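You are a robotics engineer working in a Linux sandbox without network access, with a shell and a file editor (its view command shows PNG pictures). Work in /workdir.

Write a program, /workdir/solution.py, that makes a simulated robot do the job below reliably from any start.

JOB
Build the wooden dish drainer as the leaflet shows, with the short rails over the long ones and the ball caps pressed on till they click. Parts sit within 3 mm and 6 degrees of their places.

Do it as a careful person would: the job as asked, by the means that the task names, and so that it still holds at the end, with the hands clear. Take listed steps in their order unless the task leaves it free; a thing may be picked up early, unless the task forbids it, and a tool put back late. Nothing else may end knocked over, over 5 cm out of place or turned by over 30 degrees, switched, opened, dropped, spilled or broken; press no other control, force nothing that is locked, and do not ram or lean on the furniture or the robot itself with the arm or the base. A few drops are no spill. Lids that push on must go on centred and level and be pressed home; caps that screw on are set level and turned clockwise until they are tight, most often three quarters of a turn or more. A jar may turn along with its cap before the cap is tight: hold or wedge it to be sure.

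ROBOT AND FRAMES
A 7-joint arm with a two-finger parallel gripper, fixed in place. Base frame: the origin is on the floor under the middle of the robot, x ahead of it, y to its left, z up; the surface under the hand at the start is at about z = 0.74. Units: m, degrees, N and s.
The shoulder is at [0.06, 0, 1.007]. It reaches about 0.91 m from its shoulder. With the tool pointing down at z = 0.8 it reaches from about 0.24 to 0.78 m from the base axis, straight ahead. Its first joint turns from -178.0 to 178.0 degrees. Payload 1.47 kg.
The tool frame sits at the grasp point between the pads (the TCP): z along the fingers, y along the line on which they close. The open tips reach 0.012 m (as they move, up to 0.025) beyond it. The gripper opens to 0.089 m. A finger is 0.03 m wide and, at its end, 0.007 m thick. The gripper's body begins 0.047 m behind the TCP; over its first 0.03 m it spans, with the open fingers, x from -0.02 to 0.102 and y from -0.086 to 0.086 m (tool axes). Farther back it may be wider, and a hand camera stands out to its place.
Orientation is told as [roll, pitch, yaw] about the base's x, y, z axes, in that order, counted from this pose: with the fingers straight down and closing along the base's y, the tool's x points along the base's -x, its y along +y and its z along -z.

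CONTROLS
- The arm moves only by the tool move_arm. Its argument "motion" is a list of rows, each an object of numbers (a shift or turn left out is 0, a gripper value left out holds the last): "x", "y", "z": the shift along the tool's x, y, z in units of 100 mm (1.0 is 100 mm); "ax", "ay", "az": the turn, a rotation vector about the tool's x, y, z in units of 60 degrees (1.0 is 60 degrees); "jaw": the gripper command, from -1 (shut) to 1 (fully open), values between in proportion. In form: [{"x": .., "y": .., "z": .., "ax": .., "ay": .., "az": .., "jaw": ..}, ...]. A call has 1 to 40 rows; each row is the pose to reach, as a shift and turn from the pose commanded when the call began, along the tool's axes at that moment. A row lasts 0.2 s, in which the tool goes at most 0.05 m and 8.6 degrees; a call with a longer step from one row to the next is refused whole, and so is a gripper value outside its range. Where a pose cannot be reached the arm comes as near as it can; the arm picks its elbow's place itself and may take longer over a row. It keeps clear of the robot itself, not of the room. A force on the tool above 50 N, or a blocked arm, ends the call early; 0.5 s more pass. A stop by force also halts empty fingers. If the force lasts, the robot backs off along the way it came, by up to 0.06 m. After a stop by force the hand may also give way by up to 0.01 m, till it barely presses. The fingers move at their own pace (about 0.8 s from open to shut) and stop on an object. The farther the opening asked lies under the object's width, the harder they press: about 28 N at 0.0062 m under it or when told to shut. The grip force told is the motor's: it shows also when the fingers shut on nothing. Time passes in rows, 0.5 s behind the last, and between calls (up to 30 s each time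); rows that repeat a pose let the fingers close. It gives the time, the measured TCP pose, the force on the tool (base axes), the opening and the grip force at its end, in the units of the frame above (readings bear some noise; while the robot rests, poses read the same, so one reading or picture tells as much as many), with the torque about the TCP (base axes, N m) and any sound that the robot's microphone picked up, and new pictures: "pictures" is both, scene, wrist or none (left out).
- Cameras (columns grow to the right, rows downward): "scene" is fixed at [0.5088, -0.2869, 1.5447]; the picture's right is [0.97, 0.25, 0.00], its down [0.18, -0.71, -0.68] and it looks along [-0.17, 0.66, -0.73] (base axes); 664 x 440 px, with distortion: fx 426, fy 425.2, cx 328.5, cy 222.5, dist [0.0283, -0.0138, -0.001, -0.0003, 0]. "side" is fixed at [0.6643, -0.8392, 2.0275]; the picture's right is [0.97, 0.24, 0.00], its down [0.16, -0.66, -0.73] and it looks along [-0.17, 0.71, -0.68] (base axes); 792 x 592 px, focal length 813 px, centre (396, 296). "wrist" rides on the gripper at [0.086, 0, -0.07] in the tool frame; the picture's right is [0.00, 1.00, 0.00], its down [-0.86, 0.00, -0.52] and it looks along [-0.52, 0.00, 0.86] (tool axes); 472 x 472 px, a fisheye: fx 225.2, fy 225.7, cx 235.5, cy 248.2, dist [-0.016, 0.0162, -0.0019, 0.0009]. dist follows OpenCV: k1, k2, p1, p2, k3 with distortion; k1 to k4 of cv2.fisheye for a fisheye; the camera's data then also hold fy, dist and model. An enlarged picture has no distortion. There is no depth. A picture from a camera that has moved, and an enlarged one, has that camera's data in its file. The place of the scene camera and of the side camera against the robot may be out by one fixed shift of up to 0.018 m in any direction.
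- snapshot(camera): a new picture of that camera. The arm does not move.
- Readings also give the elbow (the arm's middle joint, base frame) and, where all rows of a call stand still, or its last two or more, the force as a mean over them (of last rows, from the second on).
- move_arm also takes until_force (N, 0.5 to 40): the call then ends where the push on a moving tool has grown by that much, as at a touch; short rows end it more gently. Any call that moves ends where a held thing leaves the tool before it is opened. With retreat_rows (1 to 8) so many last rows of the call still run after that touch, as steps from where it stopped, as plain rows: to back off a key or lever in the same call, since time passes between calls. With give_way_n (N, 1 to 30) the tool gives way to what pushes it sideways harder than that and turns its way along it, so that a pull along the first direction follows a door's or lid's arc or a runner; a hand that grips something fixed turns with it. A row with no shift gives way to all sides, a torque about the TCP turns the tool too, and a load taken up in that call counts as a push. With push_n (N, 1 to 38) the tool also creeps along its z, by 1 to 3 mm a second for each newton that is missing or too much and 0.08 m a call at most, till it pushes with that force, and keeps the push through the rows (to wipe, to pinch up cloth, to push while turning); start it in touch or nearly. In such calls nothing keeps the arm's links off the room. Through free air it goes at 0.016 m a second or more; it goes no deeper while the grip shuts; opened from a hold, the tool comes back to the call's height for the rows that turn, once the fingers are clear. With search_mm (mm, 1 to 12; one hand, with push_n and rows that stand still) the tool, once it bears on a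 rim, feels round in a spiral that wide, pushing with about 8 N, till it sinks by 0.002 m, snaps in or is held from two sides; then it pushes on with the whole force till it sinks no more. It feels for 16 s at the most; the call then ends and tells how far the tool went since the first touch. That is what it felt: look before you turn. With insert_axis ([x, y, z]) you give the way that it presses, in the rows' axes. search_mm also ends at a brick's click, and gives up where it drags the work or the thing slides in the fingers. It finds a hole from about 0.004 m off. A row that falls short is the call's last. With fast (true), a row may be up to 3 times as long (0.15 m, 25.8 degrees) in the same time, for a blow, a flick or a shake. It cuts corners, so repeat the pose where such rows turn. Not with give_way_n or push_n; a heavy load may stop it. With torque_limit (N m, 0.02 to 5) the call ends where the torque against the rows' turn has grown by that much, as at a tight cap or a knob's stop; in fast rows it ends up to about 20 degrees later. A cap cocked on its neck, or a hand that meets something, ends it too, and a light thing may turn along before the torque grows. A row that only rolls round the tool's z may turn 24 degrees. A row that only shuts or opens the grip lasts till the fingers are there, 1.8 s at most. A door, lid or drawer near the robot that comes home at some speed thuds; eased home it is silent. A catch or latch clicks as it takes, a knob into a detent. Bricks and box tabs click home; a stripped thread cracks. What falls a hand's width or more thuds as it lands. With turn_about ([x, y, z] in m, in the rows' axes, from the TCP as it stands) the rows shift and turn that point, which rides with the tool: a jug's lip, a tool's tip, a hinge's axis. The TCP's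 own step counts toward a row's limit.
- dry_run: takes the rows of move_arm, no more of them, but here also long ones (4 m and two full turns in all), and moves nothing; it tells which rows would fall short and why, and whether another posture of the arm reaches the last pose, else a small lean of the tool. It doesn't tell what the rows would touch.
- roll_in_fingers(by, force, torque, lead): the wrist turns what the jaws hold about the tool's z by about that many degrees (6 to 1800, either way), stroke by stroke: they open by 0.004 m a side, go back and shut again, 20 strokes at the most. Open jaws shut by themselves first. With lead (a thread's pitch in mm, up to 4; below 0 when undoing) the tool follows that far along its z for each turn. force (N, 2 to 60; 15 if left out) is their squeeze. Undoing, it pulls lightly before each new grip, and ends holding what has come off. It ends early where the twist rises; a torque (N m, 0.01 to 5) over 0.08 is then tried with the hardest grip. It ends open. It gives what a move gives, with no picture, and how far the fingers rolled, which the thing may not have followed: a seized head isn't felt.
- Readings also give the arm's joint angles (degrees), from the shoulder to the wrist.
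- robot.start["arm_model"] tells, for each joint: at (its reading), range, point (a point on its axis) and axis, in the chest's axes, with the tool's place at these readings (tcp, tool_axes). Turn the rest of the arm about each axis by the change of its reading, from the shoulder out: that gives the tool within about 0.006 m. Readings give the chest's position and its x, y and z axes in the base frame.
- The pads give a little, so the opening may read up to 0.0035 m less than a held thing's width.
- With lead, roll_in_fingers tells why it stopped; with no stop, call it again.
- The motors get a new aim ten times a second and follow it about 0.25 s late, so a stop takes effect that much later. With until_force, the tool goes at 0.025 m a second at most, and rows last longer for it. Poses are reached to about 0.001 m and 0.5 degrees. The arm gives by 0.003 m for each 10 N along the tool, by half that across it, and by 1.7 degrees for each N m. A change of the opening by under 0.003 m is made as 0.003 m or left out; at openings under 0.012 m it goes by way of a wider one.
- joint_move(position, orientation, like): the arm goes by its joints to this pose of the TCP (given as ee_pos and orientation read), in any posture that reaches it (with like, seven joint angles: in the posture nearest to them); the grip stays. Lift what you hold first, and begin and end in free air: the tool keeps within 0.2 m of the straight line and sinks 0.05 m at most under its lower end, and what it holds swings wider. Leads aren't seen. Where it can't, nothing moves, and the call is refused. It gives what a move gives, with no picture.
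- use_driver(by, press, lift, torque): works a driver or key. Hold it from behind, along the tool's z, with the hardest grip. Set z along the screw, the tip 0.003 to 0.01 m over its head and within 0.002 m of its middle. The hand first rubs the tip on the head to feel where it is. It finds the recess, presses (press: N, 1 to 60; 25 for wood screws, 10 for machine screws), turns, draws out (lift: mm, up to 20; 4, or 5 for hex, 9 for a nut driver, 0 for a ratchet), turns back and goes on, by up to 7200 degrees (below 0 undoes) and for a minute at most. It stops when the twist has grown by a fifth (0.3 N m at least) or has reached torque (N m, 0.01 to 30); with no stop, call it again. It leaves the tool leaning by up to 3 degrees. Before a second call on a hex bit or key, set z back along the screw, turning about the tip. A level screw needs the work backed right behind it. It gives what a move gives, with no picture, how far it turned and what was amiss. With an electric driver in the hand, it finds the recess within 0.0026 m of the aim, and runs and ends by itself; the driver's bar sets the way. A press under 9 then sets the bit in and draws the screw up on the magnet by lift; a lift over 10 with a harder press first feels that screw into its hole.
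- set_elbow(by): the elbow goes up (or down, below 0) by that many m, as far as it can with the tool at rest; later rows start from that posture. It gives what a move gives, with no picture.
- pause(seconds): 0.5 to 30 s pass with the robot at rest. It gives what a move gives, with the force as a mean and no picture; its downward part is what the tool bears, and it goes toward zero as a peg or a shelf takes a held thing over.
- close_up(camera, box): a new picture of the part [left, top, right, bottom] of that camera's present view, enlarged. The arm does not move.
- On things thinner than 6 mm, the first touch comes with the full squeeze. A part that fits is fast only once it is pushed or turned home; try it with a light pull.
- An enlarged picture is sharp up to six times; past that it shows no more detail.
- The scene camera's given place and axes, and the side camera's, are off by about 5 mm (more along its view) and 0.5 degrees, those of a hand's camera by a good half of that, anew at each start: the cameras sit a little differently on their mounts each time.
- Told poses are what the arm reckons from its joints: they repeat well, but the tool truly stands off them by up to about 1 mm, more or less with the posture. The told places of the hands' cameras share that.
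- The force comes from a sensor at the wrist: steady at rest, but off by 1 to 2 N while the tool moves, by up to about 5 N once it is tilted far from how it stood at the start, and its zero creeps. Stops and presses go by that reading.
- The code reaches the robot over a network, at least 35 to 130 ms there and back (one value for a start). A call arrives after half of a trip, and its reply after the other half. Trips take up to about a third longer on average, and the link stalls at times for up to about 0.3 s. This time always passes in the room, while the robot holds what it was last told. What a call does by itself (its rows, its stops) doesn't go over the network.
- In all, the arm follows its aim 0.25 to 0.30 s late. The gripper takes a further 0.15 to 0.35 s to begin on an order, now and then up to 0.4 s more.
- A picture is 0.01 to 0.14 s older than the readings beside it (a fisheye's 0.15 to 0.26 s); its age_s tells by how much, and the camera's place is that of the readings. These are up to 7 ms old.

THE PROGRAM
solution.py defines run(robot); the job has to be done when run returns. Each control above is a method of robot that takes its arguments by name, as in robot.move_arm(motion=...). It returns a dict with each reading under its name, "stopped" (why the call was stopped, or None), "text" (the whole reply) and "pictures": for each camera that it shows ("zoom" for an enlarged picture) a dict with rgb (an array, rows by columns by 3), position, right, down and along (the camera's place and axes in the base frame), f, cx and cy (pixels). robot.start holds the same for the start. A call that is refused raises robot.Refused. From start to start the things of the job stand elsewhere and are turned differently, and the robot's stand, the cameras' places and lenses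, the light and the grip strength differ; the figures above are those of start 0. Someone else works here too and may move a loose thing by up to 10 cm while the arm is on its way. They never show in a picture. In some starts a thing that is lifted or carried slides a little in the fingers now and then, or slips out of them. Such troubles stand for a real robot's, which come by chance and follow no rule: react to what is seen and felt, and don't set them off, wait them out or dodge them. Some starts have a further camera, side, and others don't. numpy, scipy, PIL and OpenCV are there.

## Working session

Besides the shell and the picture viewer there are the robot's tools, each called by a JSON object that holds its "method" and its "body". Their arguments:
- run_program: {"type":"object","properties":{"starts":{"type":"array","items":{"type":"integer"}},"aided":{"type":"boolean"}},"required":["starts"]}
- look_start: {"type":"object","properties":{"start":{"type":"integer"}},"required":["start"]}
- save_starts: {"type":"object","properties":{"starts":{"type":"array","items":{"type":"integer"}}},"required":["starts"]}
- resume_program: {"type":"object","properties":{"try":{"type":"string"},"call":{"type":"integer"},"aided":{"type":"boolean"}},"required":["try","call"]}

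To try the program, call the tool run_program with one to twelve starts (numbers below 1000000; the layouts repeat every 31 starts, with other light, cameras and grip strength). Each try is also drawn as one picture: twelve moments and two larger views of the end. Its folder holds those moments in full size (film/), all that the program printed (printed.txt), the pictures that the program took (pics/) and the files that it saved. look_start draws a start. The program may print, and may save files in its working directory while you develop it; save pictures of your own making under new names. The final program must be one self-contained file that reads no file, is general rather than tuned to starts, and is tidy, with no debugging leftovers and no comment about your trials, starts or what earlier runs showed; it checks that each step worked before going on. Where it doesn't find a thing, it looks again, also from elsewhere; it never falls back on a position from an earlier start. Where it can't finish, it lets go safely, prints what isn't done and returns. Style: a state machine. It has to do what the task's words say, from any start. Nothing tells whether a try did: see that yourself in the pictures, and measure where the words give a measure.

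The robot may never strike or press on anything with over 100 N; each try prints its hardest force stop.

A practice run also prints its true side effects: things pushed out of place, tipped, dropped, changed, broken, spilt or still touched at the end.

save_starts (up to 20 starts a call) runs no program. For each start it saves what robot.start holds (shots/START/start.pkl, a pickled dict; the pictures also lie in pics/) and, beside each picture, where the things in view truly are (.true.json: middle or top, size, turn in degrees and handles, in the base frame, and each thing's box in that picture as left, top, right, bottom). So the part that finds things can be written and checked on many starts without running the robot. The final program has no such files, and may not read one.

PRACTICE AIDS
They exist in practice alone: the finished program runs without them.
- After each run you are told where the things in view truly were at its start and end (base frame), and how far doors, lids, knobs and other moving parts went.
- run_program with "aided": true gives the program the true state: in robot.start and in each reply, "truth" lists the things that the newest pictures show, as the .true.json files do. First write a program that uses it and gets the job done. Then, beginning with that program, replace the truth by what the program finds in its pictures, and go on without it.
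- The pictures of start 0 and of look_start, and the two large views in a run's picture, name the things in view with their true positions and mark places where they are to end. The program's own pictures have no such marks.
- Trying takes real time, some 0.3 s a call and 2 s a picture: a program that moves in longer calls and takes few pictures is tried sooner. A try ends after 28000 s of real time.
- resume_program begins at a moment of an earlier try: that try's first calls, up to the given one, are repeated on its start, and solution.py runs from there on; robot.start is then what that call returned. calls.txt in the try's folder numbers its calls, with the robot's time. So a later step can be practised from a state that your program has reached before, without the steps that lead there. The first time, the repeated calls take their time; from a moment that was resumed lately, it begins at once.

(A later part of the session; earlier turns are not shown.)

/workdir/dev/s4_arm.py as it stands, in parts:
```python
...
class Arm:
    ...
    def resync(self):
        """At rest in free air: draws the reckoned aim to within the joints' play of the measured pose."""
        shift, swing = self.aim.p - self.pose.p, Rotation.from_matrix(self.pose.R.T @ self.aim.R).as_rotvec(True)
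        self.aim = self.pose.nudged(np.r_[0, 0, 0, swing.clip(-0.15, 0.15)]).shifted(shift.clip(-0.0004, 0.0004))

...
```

```bash
cd /workdir; cat dev/s4_arm.py dev/s5_things.py
```

```text
# ---------------------------------------------------------------- the arm

UPPER_ARM, FOREARM, FOREARM_KINK, WRIST_OFFSET, HAND_LENGTH = 0.2977, 0.3512, 12.75, 0.076, 0.247
FULL_GAP = 0.0889
POINTING_DOWN = np.diag([-1.0, 1.0, -1.0])


def tip_reach(gap):
    """How far the finger tips stand beyond the TCP at an opening."""
    return np.sqrt(0.055 ** 2 - (gap / 2 - 0.009) ** 2) - 0.030


def hand_boxes(gap):
    """The hand's solids in the tool frame, fingers first."""
    tip, inner, here = tip_reach(gap), gap / 2, Pose()
    boxes = []
    for s in (1, -1):
        boxes += [Box(here, (-0.016, s * inner, tip - 0.011), (0.016, s * (inner + 0.0075), tip)),
                  Box(here, (-0.016, s * inner, tip - 0.038), (0.016, s * (inner + 0.015), tip - 0.010))]
    for s in (1, -1):
        boxes += [Box(here, (-0.018, s * (inner + 0.004), tip - 0.055), (0.018, s * (inner + 0.026), tip - 0.036)),
                  Box(here, (-0.016, s * (inner + 0.004), -0.085), (0.016, s * (0.056 + gap / 3), tip - 0.052))]
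    return boxes + [Box(here, (-0.021, -0.052, -0.080), (0.021, 0.052, -0.046)),
                    Box(here, (-0.038, -0.052, -0.170), (0.038, 0.052, -0.080)),
                    Box(here, (-0.064, -0.020, -0.120), (-0.030, 0.020, -0.076)),
                    Box(here, (0.068, -0.020, -0.105), (0.110, 0.020, -0.046)),
                    Box(here, (0.030, -0.010, -0.135), (0.090, 0.010, -0.085))]


def skin(boxes, spacing=0.011):
    """Points spread over the surfaces of boxes."""
    points = []
    for box in boxes:
        ticks = [np.linspace(-h, h, max(2, int(np.ceil(2 * h / spacing)) + 1)) for h in box.half]
        grid = np.stack(np.meshgrid(*ticks), -1).reshape(-1, 3)
        points.append(box.pose(grid[np.any(np.isclose(np.abs(grid), box.half), 1)]))
    return np.vstack(points)


class Posture:
    """How the arm stands, with its elbow up, for a tool pose."""

    def __init__(self, shoulder, pose):
        axis = pose.R[:, 2]
        self.flange = pose.p - HAND_LENGTH * axis
        forearm = unit((self.flange - shoulder) * [1, 1, 0])
        for _ in range(6):
            offset = unit(forearm - (forearm @ axis) * axis)
            self.wrist = self.flange - WRIST_OFFSET * offset
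            way = self.wrist - shoulder
            self.span = np.linalg.norm(way)
            out = unit(way * [1, 1, 0])
            cosine = (UPPER_ARM ** 2 + self.span ** 2 - FOREARM ** 2) / (2 * UPPER_ARM * self.span)
            rise = np.arcsin(way[2] / self.span) + np.arccos(np.clip(cosine, -1, 1))
            self.elbow = shoulder + UPPER_ARM * (np.cos(rise) * out + np.sin(rise) * Z)
            dip = np.arctan2((self.wrist - self.elbow)[2], (self.wrist - self.elbow) @ out) - np.radians(FOREARM_KINK)
            forearm = np.cos(dip) * out + np.sin(dip) * Z
        self.bend = np.degrees(np.arccos(forearm @ axis))
        self.swivel = np.degrees(np.arccos(np.clip(np.cross(axis, offset) @ np.cross(out, Z), -1, 1)))
        self.roll = np.degrees(np.arctan2(-offset @ pose.R[:, 1], offset @ pose.R[:, 0]))

    @property
    def easy(self):
        """Within reach and well away from the joints' limits and the wrist's dead point."""
        return 0.19 < self.span < 0.636 and 18 < self.bend < 150 and self.swivel < 85 and abs(self.roll) < 155

    @property
    def possible(self):
        """Good enough to pass through."""
        return 0.17 < self.span < 0.642 and 10 < self.bend < 160 and self.swivel < 100 and abs(self.roll) < 168

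    def spine(self):
        """Points along the middle of the wrist and forearm."""
        return np.vstack([np.linspace(self.flange, self.wrist, 3), np.linspace(self.wrist, self.elbow, 6)])


class Arm:
    """Moves the tool in the base frame and keeps the latest readings."""

    def __init__(self, robot):
        self.robot = robot
        self.shoulder = np.array(robot.start["chest position"]) + robot.start["arm_model"]["point"][1]
        self.jaw = 1.0
        self.read(robot.start)
        self.aim = self.pose

    def read(self, reply):
        turned = Rotation.from_euler("xyz", reply["orientation"], degrees=True).as_matrix()
        self.pose = Pose(reply["ee_pos"], turned @ POINTING_DOWN)
        self.force = np.array(reply.get("mean force", reply["wrist_force"]))
        self.torque = np.array(reply["wrist_torque"])
        self.gap = reply["finger_gap"]
        self.joints = np.array(reply["joint angles"])
        self.reply = reply

    def posture(self, pose):
        return Posture(self.shoulder, pose)

    def polar(self, pose):
        """A pose as bearing, radius, height, lean (two) and twist, all told from the shoulder's axis."""
        out = pose.p - self.shoulder
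        local = turn(Z, -bearing(out)) @ pose.R
        lean = unit(np.cross(-Z, local[:, 2])) * angle_between(-Z, local[:, 2])
        twist = bearing(Rotation.from_rotvec(-lean, degrees=True).apply(local[:, 0]))
        return np.array([bearing(out), np.hypot(out[0], out[1]), pose.p[2], lean[0], lean[1], twist])

    def from_polar(self, polar):
        heading, radius, z, lean_x, lean_y, twist = polar
        lean = Rotation.from_rotvec([lean_x, lean_y, 0], degrees=True).as_matrix()
        return Pose(at_height(self.shoulder + radius * level(heading), z), turn(Z, heading) @ lean @ tool_axes(twist))

    def run(self, poses, **options):
        """Sends poses as rows. Returns why the arm stopped early, or None."""
        for first in range(0, len(poses), 40):
            batch, back = poses[first:first + 40], self.aim.inverse()
            rows = []
            for pose in batch:
                step = back @ pose
                values = np.r_[step.p * 10, Rotation.from_matrix(step.R).as_rotvec(degrees=True) / 60]
                rows.append(dict(zip(("x", "y", "z", "ax", "ay", "az"), values.tolist()), jaw=self.jaw))
            self.read(self.robot.move_arm(motion=rows, **options))
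            stopped = self.reply["stopped"]
            if stopped and "on the row's line" in stopped:
                way = unit(batch[-1].p - self.aim.p)
                self.aim = Pose(self.aim.p + way * (way @ (self.pose.p - self.aim.p)), batch[-1].R)
            elif stopped or "push_n" in options or "give_way_n" in options:
                self.aim = self.pose
            else:
                self.aim = batch[-1]
            if stopped:
                return stopped
        return None

    def resync(self):
        """At rest in free air: draws the reckoned aim to within the joints' play of the measured pose."""
        shift, swing = self.aim.p - self.pose.p, Rotation.from_matrix(self.pose.R.T @ self.aim.R).as_rotvec(True)
        self.aim = self.pose.nudged(np.r_[0, 0, 0, swing.clip(-0.15, 0.15)]).shifted(shift.clip(-0.0004, 0.0004))

    def line(self, goal, step=0.02, rest=0, **options):
        """A straight move in rows of at most `step`, then `rest` rows standing still."""
        distance, angle = self.aim.gap_to(goal)
        count = int(max(1, np.ceil(distance / step), np.ceil(angle / 5)))
        swing = Rotation.from_matrix(self.aim.R.T @ goal.R).as_rotvec()
        poses = [Pose(self.aim.p + t * (goal.p - self.aim.p), self.aim.R @ Rotation.from_rotvec(t * swing).as_matrix())
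                 for t in np.arange(1, count + 1) / count]
        return self.run(poses + [goal] * rest, **options)

    def set_gap(self, gap):
        self.jaw = float(np.clip(2 * gap / FULL_GAP - 1, -1, 1))

    def grip(self, gap):
        """Opens or shuts the fingers at rest."""
        self.set_gap(gap)
        self.run([self.aim] * 3)

    def jump(self, goal):
        """Goes to a pose by the joints, into the elbow-up posture."""
        angles = Rotation.from_matrix(goal.R @ POINTING_DOWN).as_euler("xyz", degrees=True)
        heading, *_, twist = self.polar(goal)
        self.read(self.robot.joint_move(position=goal.p.tolist(), orientation=angles.tolist(),
                                        like=[float(heading), -15, 0, 115, 0, 65, float(-twist)]))
        self.aim = self.pose if self.reply["stopped"] else goal


# ---------------------------------------------------------------- the kit (metres)

TABLE = 0.74
BOARD_TOP, TRAY_TOP, BLOCK_TOP = TABLE + 0.024, TABLE + 0.012, TABLE + 0.028
HERE = Pose()

PEG_HOLES = [(x, y) for y in (0.04, -0.04) for x in (-0.088, -0.044, 0.0)]
CORNER_HOLES = [(x, y) for y in (0.102, -0.102) for x in (-0.132, 0.132)]
RECESS = (0.072, 0.0)
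TRAY_PEGS = [(x, y) for y in (-0.018, 0.042) for x in (-0.07, 0.0, 0.07)]
TRAY_POSTS = [(x, 0.122) for x in (-0.087, -0.029, 0.029, 0.087)]

BOARD_EDGES = np.vstack([rectangle_edges(0.3, 0.24, 0, BRIGHT, 0.01), arc_edges((*RECESS, 0), 0.0303, DARK, 32)]
                        + [arc_edges((x, y, 0), 0.0072, DARK, 16) for x, y in PEG_HOLES + CORNER_HOLES])
TRAY_EDGES = rectangle_edges(0.236, 0.324, 0, DARK, 0.01, corner=0.016)
PEG_TRAY_EDGES = np.vstack([TRAY_EDGES] + [arc_edges((x, y, 0.11), 0.006, BRIGHT, 10) for x, y in TRAY_PEGS]
                           + [arc_edges((x, y, 0.063), 0.010, BRIGHT, 10) for x, y in TRAY_POSTS])
LEAFLET_TOP = np.array([0, 0.15, 0.26])
LEAFLET_EDGES = np.vstack([line_edges(-0.21 * X, 0.21 * X, -Y, BRIGHT, 0.012)]
                          + [edge_rows(np.outer(np.repeat([0.1, 0.3, 0.5, 0.7], 3), LEAFLET_TOP) + 0.21 * s * X,
                                       unit(LEAFLET_TOP), s * X, BRIGHT) for s in (1, -1)])


def round_boxes(radius, low, high):
    """Boxes that together fill an upright cylinder."""
    if radius < 0.008:
        return [Box(HERE, (-radius, -radius, low), (radius, radius, high))]
    return [Box(Pose.flat(0, 0, 0, yaw), (-radius, -0.41 * radius, low), (radius, 0.41 * radius, high))
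            for yaw in (0, 45, 90, 135)]


class Grasp:
    """The tool's pose in a part's frame: the point `contact` lies `depth` from the tips and `aside` along the pads."""

    def __init__(self, kind, contact, lean, depth, aside=0.0, cost=0.0):
        self.tool = Pose(contact, tool_axes(0, lean)) @ Pose((-aside, 0, depth - tip_reach(kind.width)))
        self.cost = cost + abs(lean) / 30


class Rod:
    """A turned part; its frame is at its foot, with z along it. Sections are (radius, from z, to z)."""

    spins = [Pose(R=turn(Z, angle)) for angle in range(0, 360, 15)]
    is_round = True

    def __init__(self, name, sections, hold, depth, leans, opening):
        self.name, self.sections, self.height = name, sections, sections[-1][2]
        self.width = 2 * max(radius for radius, _, _ in sections)
        self.opening = self.width + opening
        self.middle = self.height / 2 * Z
        self.boxes = [box for section in sections for box in round_boxes(*section)]
        self.grasps = [Grasp(self, hold * Z, lean, depth) for lean in leans]

    def edges(self, eye):
        return turned_edges(self.sections, eye, EITHER)


class Rail:
    """A flat bar with a hole at each end; its frame is under its middle, with x along it."""

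    spins = [HERE, Pose(R=turn(Z, 180))]
    is_round = False
    width, height, opening = 0.024, 0.010, 0.042

    def __init__(self, name, length):
        self.name, self.length = name, length
        self.middle = self.height / 2 * Z
        self.boxes = [Box(HERE, (-length / 2, -0.012, 0), (length / 2, 0.012, self.height))]
        self.holes = [s * (length / 2 - 0.014) for s in (1, -1)]
        self.top_edges = np.vstack([rectangle_edges(length, self.width, self.height, BRIGHT, 0.005)]
                                   + [arc_edges((x, 0, self.height), 0.005, DARK, 24) for x in self.holes])
        self.grasps = [Grasp(self, (x, 0, 0.005), lean, 0.008, -0.0002 * lean, abs(x - 0.03) * 20)
                       for x in (-0.04, 0.0, 0.03, 0.045) for lean in (0, 10, 20, 30, -10)]

    def edges(self, eye):
        return self.top_edges


PEG = Rod("peg", [(0.006, 0, 0.110)], 0.094, 0.014, (0, 10, 20, 30, -10), 0.018)
POST = Rod("post", [(0.006, 0, 0.014), (0.010, 0.014, 0.0615), (0.0045, 0.0615, 0.093)], 0.047, 0.014,
           (0, 10, 20, 30, 40, -10), 0.018)
POT = Rod("cutlery pot", [(0.0295, 0, 0.110)], 0.094, 0.012, (0, 10, -10), 0.029)
LONG_RAIL, SHORT_RAIL = Rail("long rail", 0.292), Rail("short rail", 0.232)
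TRAY_RAILS = [(kind, Pose.flat(x, 0, 0.01, 90))
              for kind, x in zip((LONG_RAIL, SHORT_RAIL) * 2, (-0.084, -0.028, 0.028, 0.084))]
RAIL_TRAY_EDGES = np.vstack([TRAY_EDGES] + [place_edges(kind.top_edges[::2], pose) for kind, pose in TRAY_RAILS])


class Seat:
    """A part's place in the board's frame, and how far above it the part first meets its hole or pin."""

    def __init__(self, kind, pose, entry):
        self.kind, self.pose, self.entry = kind, pose, entry


SHOULDER = 0.0475
SEATS = ([Seat(PEG, Pose((x, y, -0.016)), 0.016) for x, y in PEG_HOLES]
         + [Seat(POST, Pose((x, y, -0.014)), 0.014) for x, y in CORNER_HOLES]
         + [Seat(LONG_RAIL, Pose((0, y, SHOULDER)), 0.0315) for y in (0.102, -0.102)]
         + [Seat(SHORT_RAIL, Pose.flat(x, 0, SHOULDER + 0.01, 90), 0.0215) for x in (-0.132, 0.132)]
         + [Seat(POT, Pose((*RECESS, -0.012)), 0.012)])


class Part:
    """One piece of the kit: where it is believed to be, and the seat it has been put in, if any."""

    def __init__(self, kind, pose):
        self.kind, self.pose, self.seat = kind, pose, None

    @property
    def middle(self):
        return self.pose(self.kind.middle)

    def boxes(self):
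        return [box.moved(self.pose) for box in self.kind.boxes]


class World:
    """What is known about the things on the table."""

    def __init__(self):
        self.board = self.peg_tray = self.rail_tray = self.leaflet = None
        self.parts = []

    def fixtures(self):
        boxes = []
        if self.board:
            boxes.append(Box(self.board, (-0.15, -0.12, -0.024), (0.15, 0.12, 0)))
        for tray in (self.peg_tray, self.rail_tray):
            if tray:
                boxes.append(Box(tray, (-0.118, -0.162, -0.012), (0.118, 0.162, 0)))
        if self.peg_tray:
            boxes += [Box(self.peg_tray, (-0.088, -0.036, 0), (0.088, 0.060, 0.016)),
                      Box(self.peg_tray, (-0.105, 0.105, 0), (0.105, 0.139, 0.016))]
        if self.rail_tray:
            boxes += [Box(self.rail_tray, (-0.107, y - 0.005, 0), (0.107, y + 0.005, 0.01)) for y in (0.07, -0.07)]
        if self.leaflet:
            boxes += [Box(self.leaflet, (-0.215, 0.15 * t - 0.004, 0), (0.215, 0.17, 0.26 * t + 0.026))
                      for t in np.arange(0, 1, 0.1)]
        return boxes

    def solids(self, but=None):
        return self.fixtures() + [box for part in self.parts if part is not but for box in part.boxes()]

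    def move_board(self, pose):
        """Takes a new board pose; what is built on it goes along."""
        shift = pose @ self.board.inverse()
        for part in self.parts:
            if part.seat:
                part.pose = shift @ part.pose
        self.board = pose


class Relief:
    """A height map of the obstacles, widened by several margins. All approaches are from straight above."""

    CELL, CELLS = 0.002, 1100
    MARGINS = (0.0, 0.002, 0.006, 0.012, 0.024)

    def __init__(self, boxes):
        top = np.full((self.CELLS, self.CELLS), TABLE, np.float32)
        for corners in sorted((skin([box], 9.0) for box in boxes), key=lambda c: c[:, 2].max()):
            cv2.fillConvexPoly(top, cv2.convexHull(self.cells(corners)), float(corners[:, 2].max()))
        sizes = [2 * round(margin / self.CELL) + 1 for margin in self.MARGINS]
        self.maps = [cv2.dilate(top, cv2.getStructuringElement(cv2.MORPH_ELLIPSE, (n, n))) for n in sizes]

    def cells(self, points):
        return np.clip(np.round(points[..., :2] / self.CELL + self.CELLS / 2), 0, self.CELLS - 1).astype(np.int32)

    def ground(self, points, grade=0):
        cells = self.cells(points)
        return self.maps[grade][cells[..., 1], cells[..., 0]]

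    def headroom(self, points, grade=-1):
        return np.min(points[:, 2] - self.ground(points, grade))

    def grade(self, points):
        """Index of the widest margin that the points keep; 0 or less means too close."""
        return sum(self.headroom(points, grade) > 0.0008 for grade in range(len(self.MARGINS))) - 1
```

```bash
cd /workdir; cat dev/s6_pilot.py dev/s7_eyes.py dev/s8_job.py dev/dbg.py dev/off.py dev/build.sh
```

```text
# ---------------------------------------------------------------- planning moves

class Setback(Exception):
    """A step could not be carried out as planned."""


class Pilot:
    """Chooses tool poses that keep clear of things, and takes the arm from one to the next."""

    HEADROOM = 0.02
    GRADE_COST = (np.inf, 8.0, 2.5, 0.6, 0.0)

    def __init__(self, arm, world):
        self.arm, self.world = arm, world
        self.load = self.grip = None

    def cloud(self, *gaps):
        """Points on the hand at some openings, in the tool frame."""
        return skin([box for gap in gaps for box in hand_boxes(gap)])

    def carried_boxes(self):
        """The hand and its load, in the tool frame."""
        load = [box.moved(self.grip) for box in self.load.kind.boxes] if self.load else []
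        return hand_boxes(self.arm.gap) + load

    def lifted(self, pose, cloud, relief):
        """The pose raised until it is in free air."""
        return pose.shifted(max(0.0, self.HEADROOM - relief.headroom(pose(cloud))) * Z)

    def cost(self, pose, cloud, relief, rise):
        """How awkward a pose is, with a straight lift by `rise`; infinite if it is not to be used."""
        low = self.arm.posture(pose)
        if not low.easy:
            return np.inf
        high = self.arm.posture(pose.shifted(rise * Z))
        if not high.easy or relief.headroom(low.spine()) < 0.09:
            return np.inf
        strain = max(0.0, max(low.span, high.span) - 0.615) * 100 + max(0.0, 30 - min(low.bend, high.bend)) / 10
        return self.GRADE_COST[max(relief.grade(pose(cloud)), 0)] + strain + abs(low.roll) / 120 + low.swivel / 60

    def best_hold(self, kind, pose, grasp, cloud, relief, rise):
        """The cheapest (cost, tool pose) for a grasp on a part at a pose, over the part's symmetries."""
        tools = [pose @ spin @ grasp.tool for spin in kind.spins]
        return min(((self.cost(tool, cloud, relief, rise), tool) for tool in tools), key=lambda option: option[0])

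    def plan(self, part, goal):
        """The tool pose for taking a part so that it can also be put at `goal`, or None."""
        kind = part.kind
        cloud, relief = self.cloud(kind.width, kind.opening), Relief(self.world.solids(but=part))
        best, choice = np.inf, None
        for grasp in sorted(kind.grasps, key=lambda grasp: grasp.cost):
            if grasp.cost < best:
                cost, tool = self.best_hold(kind, part.pose, grasp, cloud, relief, 0.07)
                if grasp.cost + cost < best:
                    cost += grasp.cost + self.best_hold(kind, goal, grasp, cloud, relief, 0.07)[0]
                    if cost < best:
                        best, choice = cost, tool
        return choice

    def placing_pose(self, goal):
        """The tool pose that puts the load, as it sits in the hand now, at `goal`; or None."""
        kind = self.load.kind
        cloud, relief = self.cloud(kind.width, kind.opening), Relief(self.world.solids(but=self.load))
        tools = [goal @ spin @ self.grip.inverse() for spin in kind.spins]
        costs = [self.cost(tool, cloud, relief, 0.06) for tool in tools]
        return tools[np.argmin(costs)] if np.isfinite(min(costs)) else None

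    def route(self, goal, cloud, relief):
        """Rows that swing the tool round the base to `goal`, over whatever stands between; or None."""
        start, end = self.arm.polar(self.arm.aim), self.arm.polar(goal)
        end[0] = start[0] + wrap(end[0] - start[0])
        t = np.linspace(0, 1, 31)[:, None]
        for pull in (0.0, 0.15, 0.4, 0.7, 1.0):
            path = start + t * (end - start)
            homing = pull * np.sin(np.pi * t).clip(0) ** 0.7
            path[:, 1:2] += homing * (0.46 - path[:, 1:2])
            path[:, 3:5] *= 1 - homing ** 2
            floor = np.array([self.lifted(self.arm.from_polar(point), cloud, relief).p[2] for point in path])
            floor = np.minimum(np.maximum.accumulate(floor), np.maximum.accumulate(floor[::-1])[::-1])
            path[:, 2] = np.maximum(floor, np.maximum(np.r_[floor[0], floor[:-1]], np.r_[floor[1:], floor[-1]]))
            path = np.vstack([start, path, end])
            poses = [self.arm.from_polar(point) for point in path]
            if all(self.arm.posture(pose).possible for pose in poses[1:]):
                return self._pace(path, poses)
        return None

    def _pace(self, path, poses):
        """Cuts a path into rows, starting and ending gently."""
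        steps = np.array([a.gap_to(b) for a, b in zip(poses, poses[1:])]) / [0.03, 6.5]
        marks = np.r_[0, np.cumsum(steps.max(1) + 1e-6)]
        count = int(marks[-1]) + 3
        speed = np.minimum(1, np.minimum(np.arange(1, count + 1), np.arange(count, 0, -1)) / 2.5)
        times = np.cumsum(speed) / speed.sum() * marks[-1]
        return [self.arm.from_polar(point) for point in np.array([np.interp(times, marks, c) for c in path.T]).T]

    def travel(self, goal, gap=None):
        """Goes to the free air at or over a pose and comes to rest there, opening the fingers to `gap`."""
        cloud = skin(self.carried_boxes() + (hand_boxes(gap) if gap else []))
        relief = Relief(self.world.solids(but=self.load))
        goal = self.lifted(goal, cloud, relief)
        rows = self.route(goal, cloud, relief)
        if rows is None:
            raise Setback("no free way")
        if gap:
            self.arm.set_gap(gap)
        stopped = self.arm.run(rows + [goal] * 2)
        if stopped:
            raise Setback(stopped)

    def rise(self, least=0.0):
        """Straight up into free air."""
        start = self.arm.aim.shifted(least * Z)
        goal = self.lifted(start, skin(self.carried_boxes()), Relief(self.world.solids(but=self.load)))
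        stopped = self.arm.line(goal, 0.012, rest=2)
        if stopped:
            raise Setback(stopped)


# ---------------------------------------------------------------- looking

def greenness(view):
    red, green, blue = np.moveaxis(cv2.GaussianBlur(view.rgb, (0, 0), 0.7), -1, 0)
    return (green - np.maximum(red, blue)) / (green + 20)


class Eyes:
    """Takes pictures with the wrist camera and measures things in them."""

    def __init__(self, robot, arm, world, pilot):
        self.robot, self.arm, self.world, self.pilot = robot, arm, world, pilot
        self.fix = np.zeros(6)
        self.mount = arm.pose.inverse() @ View(robot.start["pictures"]["wrist"], self.fix).told

    def screen(self, views, but=None):
        """Tells views what stands in their way, leaving out the part that is being looked for."""
        solids = self.world.fixtures() + [box for part in self.world.parts
                                          if part not in (but, self.pilot.load) for box in part.boxes()]
        for view in views:
            view.screens = solids + (view.hand if but is self.pilot.load else view.hand + view.load)
        return views

    def _view(self, picture):
        view = View(picture, self.fix)
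        boxes = [box.moved(self.arm.pose) for box in self.pilot.carried_boxes()]
        count = len(hand_boxes(0.0))
        view.hand, view.load = boxes[:count], boxes[count:]
        return self.screen([view])[0]

    def wide(self):
        return self._view(self.robot.snapshot(camera="wrist")["pictures"]["wrist"])

    def close(self, wide, points, margin):
        """An enlarged picture of the part of a wide view that shows some points."""
        pixels = wide.project(points)
        low, high = pixels.min(0), pixels.max(0)
        half = np.clip((high - low).max() / 2 + margin / wide.pixel_size(np.mean(points, 0)), 40, 115)
        middle = np.clip((low + high) / 2, half + 1, wide.width - half - 1)
        box = [float(value) for value in (*(middle - half), *(middle + half))]
        return self._view(self.robot.close_up(camera="wrist", box=box)["pictures"]["zoom"])

    def both(self, points, margin):
        wide = self.wide()
        return [wide, self.close(wide, np.array(points), margin)]

    def aimed_at(self, target, twist, lean, distance, off_axis=0.0):
        """The tool pose that shows a target from a distance, `off_axis` degrees above the picture's middle."""
        axes = tool_axes(bearing(target - self.arm.shoulder) + twist, lean)
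        sight = self.mount(distance * turn(X, off_axis) @ Z)
        return Pose(target - axes @ sight, axes)

    def vantage(self, target, earlier=(), distance=0.19, but=None):
        """A reachable pose with a clear sight of a target, from a side unlike those of `earlier` views."""
        cloud, relief = self.pilot.cloud(FULL_GAP), Relief(self.world.solids())
        solids = [box for box in self.world.solids(but) if box.distance(target) > 0.002]
        rim = target + 0.014 * np.vstack([np.eye(3), -np.eye(3)[:2]])
        best, choice = np.inf, None
        for twist in range(-135, 136, 45):
            for lean, off_axis in ((0, 0), (-12, 0), (25, 0), (20, 30), (35, 35)):
                for away in distance + np.array([0.0, 0.05, 0.1]):
                    pose = self.aimed_at(target, twist, lean, away, off_axis)
                    if relief.headroom(pose(cloud)) > self.pilot.HEADROOM and self.arm.posture(pose).easy:
                        eye = pose(self.mount.p)
                        apart = min([angle_between(eye - target, view.eye - target) for view in earlier], default=60)
                        blocked = np.any([box.hides(eye, rim) for box in solids], 0).mean()
                        cost = 8 * blocked + max(0, 60 - apart) / 15 + 10 * away + self.arm.aim.gap_to(pose)[1] / 120
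                        if cost < best:
                            best, choice = cost, pose
                        break
        if choice is None:
            raise Setback("nowhere to look from")
        return choice

    def calibrate(self, views):
        """Finds how the camera really sits on the hand, from views of the board from several sides."""
        for reach in (0.006, 0.003, 0.0015):
            board, sightings = self.world.board, []
            for view in views:
                _, seen, points = observe_edges(view, place_edges(BOARD_EDGES, board), reach)
                noise = 2000 * np.maximum(view.pixel_size(points[seen]) * 0.3, reach / 8)
                sightings.append((view.told, BOARD_EDGES[seen], unit(points[seen] - view.eye) @ view.pose.R, noise))

            def moved_board(values):
                return board.nudged(np.array([values[6], values[7], 0, 0, 0, values[8]]))

            def errors(values):
                found = [values[:6] / [3, 3, 3, 0.3, 0.3, 0.3]]
                for told, edges, rays, noise in sightings:
                    camera, placed = told.nudged(values[:6]), place_edges(edges, moved_board(values))
                    found.append(edge_errors(camera.p, rays @ camera.R.T, placed) / noise)
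                return np.concatenate(found)

            values = least_squares(errors, np.r_[self.fix, 0, 0, 0], loss="soft_l1").x
            self.fix, self.world.board = values[:6], moved_board(values)
            for view in views:
                view.pose = view.told.nudged(self.fix)

    def fit_flat(self, edges, pose, views, reaches=(0.008, 0.003, 0.0015)):
        """Fits something that lies level at a known height."""
        return Fit(lambda eye: edges, pose, views, [8, 8, 0, 0, 0, 3], reaches)

    def track_board(self, views):
        """Brings the board's pose up to date. False if the board is not where it was."""
        fit = self.fit_flat(BOARD_EDGES, self.world.board, self.screen(views), (0.005, 0.002, 0.001))
        dbg('board', fit.change, fit.doubt, fit.support, fit.share)
        if fit.share < 0.5:
            return False
        self.world.move_board(fit.pose)
        return True

    def fit_part(self, part, views, spread, reaches, frame=None):
        fit = Fit(part.kind.edges, part.pose, self.screen(views, but=part), spread, reaches, frame)
        dbg('fit', part.kind.name, fit.pose.p, fit.change, fit.doubt, fit.support, fit.share)
        dbg_draw(part, views, fit)
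        return fit

    def find_pot(self, views, centre, half):
        """The best place for an upright pot, going by its green rim and wall."""
        grid = ground_grid(centre, half, 0.0, 0.004)
        best = (0.0, None)
        for base in (TRAY_TOP,):
            score = 0
            for view in views:
                green = np.clip(cv2.GaussianBlur(greenness(view), (0, 0), 0.8) / 0.12, 0, 1)
                facing = bearing(view.eye - grid)
                probes = [grid + 0.028 * level(angle) + (base + POT.height) * Z for angle in np.arange(0, 360, 20.0)]
                probes += [grid + 0.0295 * level(facing + angle) + (base + z) * Z
                           for angle in (-50, 0, 50) for z in (0.01, 0.05, 0.09)]
                mouth = np.nan_to_num(view.sample(grid + (base + POT.height) * Z, green))
                score = score + np.mean([np.nan_to_num(view.sample(p, green)) for p in probes], 0) * (1 - mouth)
            cell = np.unravel_index(np.argmax(score), score.shape)
            best = max(best, (score[cell], Pose(at_height(grid[cell], base))), key=lambda option: option[0])
        return best


# ---------------------------------------------------------------- the job

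class Job:
    """The state machine. Each state is a method that returns the next state, or None at the end."""

    def __init__(self, robot):
        self.robot = robot
        self.arm, self.world = Arm(robot), World()
        self.pilot = Pilot(self.arm, self.world)
        self.eyes = Eyes(robot, self.arm, self.world, self.pilot)
        self.seat = self.part = self.hold = None

    def run(self):
        state = self.find_board
        while state:
            dbg('==', state.__name__, self.arm.reply['time_s'], self.arm.joints)
            state = state()

    def overlook(self, heading, radius=0.38):
        return Pose(at_height(self.arm.shoulder + radius * level(heading), 1.1), tool_axes(heading, 18))

    def find_board(self):
        views = [View(picture, np.zeros(6)) for picture in self.robot.start["pictures"].values()]
        ahead = self.arm.shoulder + 0.3 * level(bearing(self.arm.pose.p - self.arm.shoulder))
        found = [search_flat([view], BOARD_EDGES, BOARD_TOP, ahead, 0.65, np.arange(0, 360, 3), 0.004)[0]
                 for view in views]
        dbg([(round(s, 2), p.p.round(3)) for s, p in found])
        guess = max(found, key=lambda option: option[0])[1]
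        self.arm.jump(self.overlook(bearing(guess.p - self.arm.shoulder)))
        self.arm.run([self.arm.aim] * 2)
        view = self.eyes.wide()
        score, pose = search_flat([view], BOARD_EDGES, BOARD_TOP, guess.p, 0.1, np.arange(0, 360, 2))[0]
        self.world.board = self.eyes.fit_flat(BOARD_EDGES, pose, [view]).pose
        dbg(score, self.world.board.p, self.world.board.yaw)
        self.views = [view]
        return self.survey

    def survey(self):
        world, eyes = self.world, self.eyes
        heading = bearing(world.board.p - self.arm.shoulder)
        views = self.views
        for side in (38, -38):
            self.pilot.travel(self.overlook(heading + side, 0.42))
            views.append(eyes.wide())
        all_round = np.arange(0, 360, 3)
        behind = world.board.p + 0.22 * level(heading)
        score, pose = search_flat(views, LEAFLET_EDGES, TABLE, behind, 0.25, heading + np.arange(-150, -29, 3), 0.005,
                                  tint=(0, 0, 1))[0]
        world.leaflet = pose
        dbg('leaflet', score, pose.p, pose.yaw)
        corners = world.board([(x, y, 0) for x, y in CORNER_HOLES])
        near = []
        for twist, lean, distance in ((-80, 0, 0.27), (80, 0, 0.27), (0, 28, 0.27)):
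            pose = eyes.aimed_at(world.board.p, twist, lean, distance)
            self.pilot.travel(pose)
            near += eyes.both(corners, 0.01)
        eyes.calibrate(views + near)
        dbg('fix', eyes.fix, world.board.p, world.board.yaw)
        score, pose = search_flat(views, PEG_TRAY_EDGES, TRAY_TOP, world.board.p, 0.5, all_round, 0.004)[0]
        fit = eyes.fit_flat(PEG_TRAY_EDGES, pose, views)
        world.peg_tray = fit.pose
        dbg('peg tray', score, fit.share, fit.pose.p, fit.pose.yaw)
        score, pose = search_flat(views, RAIL_TRAY_EDGES, TRAY_TOP, world.board.p, 0.5, all_round, 0.004)[0]
        fit = eyes.fit_flat(RAIL_TRAY_EDGES, pose, views)
        world.rail_tray = fit.pose
        dbg('rail tray', score, fit.share, fit.pose.p, fit.pose.yaw)
        world.parts = ([Part(PEG, world.peg_tray @ Pose((x, y, 0))) for x, y in TRAY_PEGS]
                       + [Part(POST, world.peg_tray @ Pose((x, y, 0.002))) for x, y in TRAY_POSTS]
                       + [Part(kind, world.rail_tray @ pose) for kind, pose in TRAY_RAILS])
        score, pose = eyes.find_pot(views, world.peg_tray.p, 0.25)
        dbg('pot', score, pose.p)
        world.parts.append(Part(POT, pose))
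        return self.choose

    def choose(self):
        taken = [part.seat for part in self.world.parts]
        self.seat = next((seat for seat in SEATS if seat not in taken), None)
        if self.seat is None:
            return None
        loose = [part for part in self.world.parts if part.kind is self.seat.kind and not part.seat]
        self.part = min(loose, key=lambda part: np.linalg.norm(part.middle - self.world.board.p))
        return self.approach

    def approach(self):
        part, kind = self.part, self.part.kind
        hold = self.pilot.plan(part, self.world.board @ self.seat.pose)
        if hold is None:
            raise Setback("no grasp")
        dbg('hold', kind.name, self.arm.polar(hold))
        mount = part.pose.inverse() @ hold
        self.pilot.travel(hold, kind.opening)
        if kind.is_round:
            views = self.eyes.both([part.pose.p, part.pose(kind.height * Z)], kind.width)
            fit = self.eyes.fit_part(part, views, [3, 3, 0, 0, 0, 0], (0.005, 0.002, 0.001))
        else:
            views = self.eyes.both([hold(0.1 * X), hold.p], 0.02)
            fit = self.eyes.fit_part(part, views, [3, 3, 0, 0, 0, 2], (0.005, 0.002, 0.001))
        part.pose = fit.pose
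        self.hold = part.pose @ mount
        return self.pick

    def pick(self):
        arm, part = self.arm, self.part
        arm.line(Pose(at_height(self.hold.p, arm.aim.p[2] - 0.005), self.hold.R), 0.005)
        stopped = arm.line(self.hold, 0.005, rest=1, until_force=6)
        dbg('down', stopped, (arm.pose.p - self.hold.p) * 1000, arm.force)
        if stopped:
            raise Setback(stopped)
        before = arm.pose
        arm.grip(0)
        dbg('shut', arm.gap, arm.force, arm.torque, (arm.pose.p - before.p) * 1000)
        self.pilot.load, self.pilot.grip = part, before.inverse() @ part.pose
        self.pilot.rise(0.03)
        return self.carry

    def carry(self):
        goal = self.pilot.placing_pose(self.world.board @ self.seat.pose)
        if goal is None:
            raise Setback("no way to place")
        dbg('goal', self.arm.polar(goal))
        self.pilot.travel(goal.shifted((self.seat.entry + 0.012) * Z))
        return self.place

    def aligned(self):
        """The tool pose, nearest the present one, that has the load in its seat."""
        seat, held = self.world.board @ self.seat.pose, self.arm.pose @ self.pilot.grip
        spin = (seat.inverse() @ held).yaw
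        spin = spin if self.part.kind.is_round else 180 * round(spin / 180)
        return seat @ Pose(R=turn(Z, spin)) @ self.pilot.grip.inverse()

    def place(self):
        arm, part, kind, seat = self.arm, self.part, self.part.kind, self.seat
        part.pose = arm.pose @ self.pilot.grip
        target = self.world.board @ seat.pose
        if kind.is_round:
            views = self.eyes.both([part.pose.p, target(seat.entry * Z), part.middle], kind.width + 0.01)
        else:
            end = max((part.pose((x, 0, 0)) for x in kind.holes), key=lambda p: arm.pose.inverse()(p)[0])
            views = self.eyes.both([end, arm.pose(0.04 * X)], 0.02)
        self.eyes.track_board(views)
        fit = self.eyes.fit_part(part, views, [1, 0.5, 0.7, 0.3, 1, 0.3], (0.003, 0.0015, 0.0008), arm.pose)
        self.pilot.grip = arm.pose.inverse() @ fit.pose
        goal = self.aligned()
        dbg('correct', (goal.p - arm.pose.p) * 1000, goal.gap_to(arm.pose))
        arm.line(goal.shifted((seat.entry + 0.008) * Z), 0.005)
        arm.line(goal.shifted((seat.entry + 0.003) * Z), 0.003, rest=1)
        dbg('over', (arm.pose.p - goal.p) * 1000, arm.pose.gap_to(goal)[1])
        stopped = arm.line(goal.shifted(-0.008 * Z), 0.003, until_force=5)
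        dbg('in', stopped, (arm.pose.p - goal.p) * 1000, arm.force, arm.torque)
        if arm.pose.p[2] - goal.p[2] > seat.entry - 0.005:
            arm.run([arm.aim] * 3, push_n=8, search_mm=4, insert_axis=(-arm.aim.R[2]).tolist())
            arm.aim = arm.pose
            dbg('search', arm.reply['stopped'], (arm.pose.p - goal.p) * 1000, arm.force)
        part.pose, part.seat = self.world.board @ seat.pose, seat
        arm.grip(kind.opening)
        self.pilot.load = None
        self.pilot.rise()
        views = self.eyes.both([part.pose.p, part.pose(kind.height * Z)] if kind.is_round else [end, arm.pose(0.04 * X)], 0.03)
        self.eyes.track_board(views)
        self.eyes.fit_part(part, views, [2, 2, 3, 2, 2, 0 if kind.is_round else 1], (0.004, 0.002, 0.001))
        return self.choose


def run(robot):
    Job(robot).run()


# ---- development only
import pickle, time
LOG=[]
_F=open('debug.txt','w')
def dbg(*a):
    print(*[np.array2string(x,precision=4,suppress_small=True,max_line_width=300) if isinstance(x,np.ndarray) else (round(float(x),4) if isinstance(x,(float,np.floating)) else x) for x in a],file=_F,flush=True)
_N=[0]
def dbg_draw(part,views,fit):
    ims=[]
    for v in views[-2:]:
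        im=np.ascontiguousarray(v.rgb[...,::-1].astype(np.uint8))
        if im.shape[:2]!=(472,472): continue
        e=place_edges(part.kind.edges(fit.pose.inverse()(v.eye)),fit.pose); hid=v.hidden(e[:,:3])
        for u,h in zip(v.project(e[:,:3]),hid):
            if np.all(np.abs(u)<2000): cv2.circle(im,(int(u[0]*16),int(u[1]*16)),14,(255,0,0) if h else (0,0,255),-1,cv2.LINE_AA,4)
        ims.append(im)
    _N[0]+=1; dbg('   pic',_N[0])
    if ims:
        im=np.hstack(ims); cv2.putText(im,str(_N[0]),(4,20),0,.7,(0,255,255),2); cv2.imwrite(f'f{_N[0]:03d}.jpg',im)
import pickle,sys,glob
sys.path.insert(0,'/workdir')
from mont import mont
for f in sorted(glob.glob('/workdir/dev/s[0-9]*.py')): exec(compile(open(f).read(),f,'exec'))
def rect(v,pose,xr,yr,res,grid=0.02):
    u,w=np.meshgrid(np.arange(*xr,res),np.arange(yr[1],yr[0],-res))
    im=np.nan_to_num(v.sample(pose(np.stack([u,w,0*u],-1)),v.rgb.astype(np.float32)))[...,::-1].astype(np.uint8).copy()
    if grid:
        ov=im.copy()
        for g in np.arange(np.ceil(xr[0]/grid)*grid,xr[1],grid):
            k=int(round((g-xr[0])/res)); cv2.line(ov,(k,0),(k,9999),(255,128,0),1); cv2.putText(im,f'{g*1000:.0f}',(k,10),0,.33,(0,255,255)); cv2.putText(ov,f'{g*1000:.0f}',(k,10),0,.33,(0,255,255))
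        for g in np.arange(np.ceil(yr[0]/grid)*grid,yr[1],grid):
            k=int(round((yr[1]-g)/res)); cv2.line(ov,(0,k),(9999,k),(255,128,0),1); cv2.putText(im,f'{g*1000:.0f}',(0,k),0,.33,(0,255,255)); cv2.putText(ov,f'{g*1000:.0f}',(0,k),0,.33,(0,255,255))
        im=cv2.addWeighted(im,.65,ov,.35,0)
    return im
def truth(r,name): return [t for t in r['truth'] if name in t['name']]
def draw(v,edges,pose=None,scale=2,col=(0,0,255),im=None):
    if im is None: im=cv2.resize(v.rgb[...,::-1].astype(np.uint8),None,fx=scale,fy=scale,interpolation=cv2.INTER_CUBIC)
    P=edges[:,:3] if pose is None else pose(edges[:,:3])
    for u in (v.project(P)+.5)*scale-.5:
        if np.all(np.abs(u)<5000): cv2.circle(im,(int(u[0]*16),int(u[1]*16)),16,col,-1,cv2.LINE_AA,4)
    return im
import json
def loadpic(path):
    j=json.load(open(path+'.json')); j['rgb']=cv2.imread(path+'.png')[...,::-1]; return j
#!/bin/bash
# usage: dev/build.sh [extra files...]  -> solution.py
cd /workdir; cat dev/s[0-9]*.py "$@" > solution.py; python3 -m py_compile solution.py && wc -l solution.py
```

```bash
cd /workdir
ls runs/009_start1/pics | head -20; ls runs/009_start1/pics | wc -l; sed -n 1,60p runs/009_start1/debug.txt; python3 - <<'E'
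import pickle
L=pickle.load(open('/workdir/runs/006_start31/log.pkl','rb'))
for t in L[1]['truth'][:30]: print(t)
E
df -h /workdir | tail -1; du -sh runs
```

```text
000_scene.json
000_scene.png
000_side.json
000_side.png
000_wrist.json
000_wrist.png
004_wrist.json
004_wrist.png
007_wrist.json
007_wrist.png
010_wrist.json
010_wrist.png
013_wrist.json
013_wrist.png
014_zoom.json
014_zoom.png
017_wrist.json
017_wrist.png
018_zoom.json
018_zoom.png
160
== find_board 0.0 [-26.8  -3.5  -0.3 108.8   0.   74.7 152.9]
[(0.71, array([0.405, 0.017, 0.764])), (0.68, array([0.413, 0.013, 0.764])), (0.77, array([0.409, 0.009, 0.764]))]
0.7199 [0.4121 0.014  0.764 ] -89.61
== survey 8.6 [  2.  -33.5  -0.3 131.1  -0.4  64.6   0.4]
leaflet 0.632 [0.677  0.0128 0.74  ] -84.7081
fix [-2.9221 -1.2508 -2.2278 -0.0026  0.13    0.1505] [0.4128 0.0151 0.764 ] -89.6236
peg tray 0.4989 0.5163 [ 0.4299 -0.3146  0.752 ] -89.7502
rail tray 0.5986 0.5606 [0.4526 0.3089 0.752 ] -87.2538
pot 0.6238 [ 0.3159 -0.3446  0.752 ]
== choose 34.6 [ -2.7 -49.2   7.1 172.4   9.9  28.8  -6.6]
== approach 34.6 [ -2.7 -49.2   7.1 172.4   9.9  28.8  -6.6]
hold peg [-34.8104   0.4284   0.8569   0.      -0.       5.0602]
fit peg [ 0.4117 -0.2451  0.752 ] [0.4394 0.0791 0.     0.     0.     0.    ] [0.0626 0.1084 0.     0.     0.     0.    ] 103 0.8583
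   pic 1
== pick 47.1 [-28.7  -3.7  -6.1 131.7  -0.4  51.8  -4.9]
down None [-0.1994  0.4841  0.1819] [ 0.  -0.3 -0.3]
shut 0.0122 [ 0.07 -0.26 -0.19] [ 0.03  0.01 -0.01] [0.  0.  0.1]
== carry 54.5 [-28.4  -2.2  -6.5 132.3  -0.1  49.9  -5.2]
goal [14.8194  0.4054  0.8531  0.0037 -0.3     0.7072]
== place 58.7 [ -2.6  -6.7  17.2 137.8   2.5  48.4  -2.5]
board [0.1675 0.2289 0.     0.     0.     0.0532] [0.0709 0.0799 0.     0.     0.     0.0478] 165 0.6274
fit peg [0.4507 0.1033 0.7841] [ 0.3764 -0.4442  0.6394  0.0668 -0.9447 -0.0001] [0.5598 0.0921 0.3981 0.0807 0.2396 0.3   ] 83 0.6385
   pic 2
correct [  0.0723  -0.5779 -36.0684] (np.float64(0.03607308520127124), np.float64(0.9453367591558328))
over [ 0.4277 -0.2221 19.1684] 0.2964
in stopped in row 10: the force on the tool changed by as much as was asked; the commanded pose now lies on the row's line, as far along as the tool got [ 1.0277  0.6779 -2.5316] [0.2 0.2 0.5] [ 0.04 -0.06 -0.02]
board [-0.1139 -0.2067  0.      0.      0.      0.0726] [0.0541 0.0697 0.     0.     0.     0.0417] 172 0.5811
fit peg [0.4524 0.1032 0.7462] [ 0.1678  0.2713 -1.7647 -0.6857 -0.354   0.    ] [0.3014 0.9524 1.0555 0.7781 0.2498 0.    ] 88 0.7586
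   pic 3
== choose 67.7 [ -2.2  -8.6  16.7 137.4   3.   49.7  -3. ]
== approach 67.7 [ -2.2  -8.6  16.7 137.4   3.   49.7  -3. ]
hold peg [-30.6818   0.4787   0.8569   0.      -0.       0.9316]
fit peg [ 0.4713 -0.2451  0.752 ] [ 0.729  -0.3063  0.      0.      0.      0.    ] [0.0654 0.1104 0.     0.     0.     0.    ] 101 0.8417
   pic 4
== pick 72.0 [-24.5   5.5  -6.7 121.    1.   53.5  -2.1]
down None [-1.3147 -0.8862 -0.8181] [ 0.  -0.1 -0.5]
shut 0.0122 [ 0.07 -0.13 -0.32] [ 0.04 -0.01 -0.01] [0.  0.  0.1]
== carry 79.2 [-24.3   6.7  -6.9 122.1   1.2  51.2  -2.1]
goal [ 8.4145  0.3978  0.8521  0.0612  0.0791 52.2379]
== place 83.6 [ -3.1  -9.   11.  137.7   2.6  51.5 -54.2]
board [ 0.7951 -0.1595  0.      0.      0.     -0.1081] [0.0674 0.067  0.     0.     0.     0.0496] 134 0.5115
fit peg [0.4511 0.0561 0.798 ] [ 0.5832  1.3396  0.5156 -0.0748 -1.808   0.0072] [0.5723 0.1016 0.4049 0.0768 0.2311 0.3   ] 83 0.686
   pic 5
correct [ -0.7621   0.0696 -49.999 ] (np.float64(0.0500048552558023), np.float64(1.7387270259388163))
over [-1.2379 -0.3696 19.199 ] 0.3179
in stopped in row 10: the force on the tool changed by as much as was asked; the commanded pose now lies on the row's line, as far along as the tool got [-0.5379 -0.6696 -2.601 ] [0.6 0.3 0.3] [ 0.02 -0.02 -0.01]
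board [-1.1358 -0.0547  0.      0.      0.     -0.0001] [0.0594 0.0622 0.     0.     0.     0.0422] 178 0.6096
fit peg [0.4527 0.0603 0.7458] [-0.5963  0.3249 -2.2114 -0.0602 -0.4036  0.    ] [0.8551 0.4786 1.2385 0.4197 0.7571 0.    ] 84 0.7241
   pic 6
== choose 93.1 [ -2.7 -10.3   9.9 139.2   4.8  49.9 -56.3]
== approach 93.1 [ -2.7 -10.3   9.9 139.2   4.8  49.9 -56.3]
hold peg [-41.7818   0.4721   0.8569   0.      -0.      12.0316]
fit peg [ 0.4118 -0.3154  0.752 ] [ 0.7407 -0.1022  0.      0.      0.      0.    ] [0.0708 0.1218 0.     0.     0.     0.    ] 85 0.7083
   pic 7
== pick 97.8 [-28.    4.1 -14.  122.3   0.9  53.6 -12.8]
down None [-1.7247  0.1856  1.2819] [ 0.2 -0.1 -0.3]
shut 0.0122 [ 0.15 -0.07 -0.34] [-0.02  0.02 -0.01] [0.  0.  0.1]
== carry 105.2 [-28.    5.2 -14.2 123.2   1.3  51.7 -13.3]
goal [ 2.0506  0.3928  0.8542 -0.1568 -0.2558 58.4937]
== place 109.5 [ -3.9  -9.9   5.9 138.7   1.   51.2 -59.2]
{'name': 'drilled drainer board', 'centre': [0.341, 0.489, 0.752], 'size': [0.3, 0.24, 0.024], 'yaw': -40.0, 'tilt': 0, 'foot_top_z': [0.74, 0.764]}
{'name': 'plate peg', 'centre': [0.463, 0.258, 0.807], 'size': [0.012, 0.012, 0.11], 'yaw': -45.0, 'tilt': 0, 'foot_top_z': [0.752, 0.862]}
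{'name': 'plate peg', 'centre': [0.513, 0.208, 0.807], 'size': [0.012, 0.012, 0.11], 'yaw': -45.0, 'tilt': 0, 'foot_top_z': [0.752, 0.862]}
{'name': 'plate peg', 'centre': [0.562, 0.159, 0.807], 'size': [0.012, 0.012, 0.11], 'yaw': -45.0, 'tilt': 0, 'foot_top_z': [0.752, 0.862]}
{'name': 'plate peg', 'centre': [0.506, 0.3, 0.807], 'size': [0.012, 0.012, 0.11], 'yaw': -45.0, 'tilt': 0, 'foot_top_z': [0.752, 0.862]}
{'name': 'plate peg', 'centre': [0.555, 0.251, 0.807], 'size': [0.012, 0.012, 0.11], 'yaw': -45.0, 'tilt': 0, 'foot_top_z': [0.752, 0.862]}
{'name': 'plate peg', 'centre': [0.605, 0.201, 0.807], 'size': [0.012, 0.012, 0.11], 'yaw': -45.0, 'tilt': 0, 'foot_top_z': [0.752, 0.862]}
{'name': 'corner post', 'centre': [0.55, 0.369, 0.8], 'size': [0.02, 0.02, 0.093], 'yaw': -45.0, 'tilt': 0, 'foot_top_z': [0.754, 0.847]}
{'name': 'corner post', 'centre': [0.591, 0.328, 0.8], 'size': [0.02, 0.02, 0.093], 'yaw': -45.0, 'tilt': 0, 'foot_top_z': [0.754, 0.847]}
{'name': 'corner post', 'centre': [0.632, 0.287, 0.8], 'size': [0.02, 0.02, 0.093], 'yaw': -45.0, 'tilt': 0, 'foot_top_z': [0.754, 0.847]}
{'name': 'corner post', 'centre': [0.673, 0.246, 0.8], 'size': [0.02, 0.02, 0.093], 'yaw': -45.0, 'tilt': 0, 'foot_top_z': [0.754, 0.847]}
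{'name': 'long rail', 'centre': [-0.01, 0.739, 0.767], 'size': [0.292, 0.024, 0.01], 'yaw': 59.0, 'tilt': 0, 'foot_top_z': [0.762, 0.772]}
{'name': 'short rail', 'centre': [0.038, 0.71, 0.767], 'size': [0.232, 0.024, 0.01], 'yaw': 59.0, 'tilt': 0, 'foot_top_z': [0.762, 0.772]}
{'name': 'long rail', 'centre': [0.086, 0.681, 0.767], 'size': [0.292, 0.024, 0.01], 'yaw': 59.0, 'tilt': 0, 'foot_top_z': [0.762, 0.772]}
{'name': 'short rail', 'centre': [0.134, 0.652, 0.767], 'size': [0.232, 0.024, 0.01], 'yaw': 59.0, 'tilt': 0, 'foot_top_z': [0.762, 0.772]}
{'name': 'cutlery pot', 'centre': [0.482, 0.121, 0.807], 'size': [0.059, 0.059, 0.11], 'yaw': 156.0, 'tilt': 0, 'foot_top_z': [0.752, 0.862]}
/dev/vda        252G  2.1G   80G   3% /
590M	runs
```

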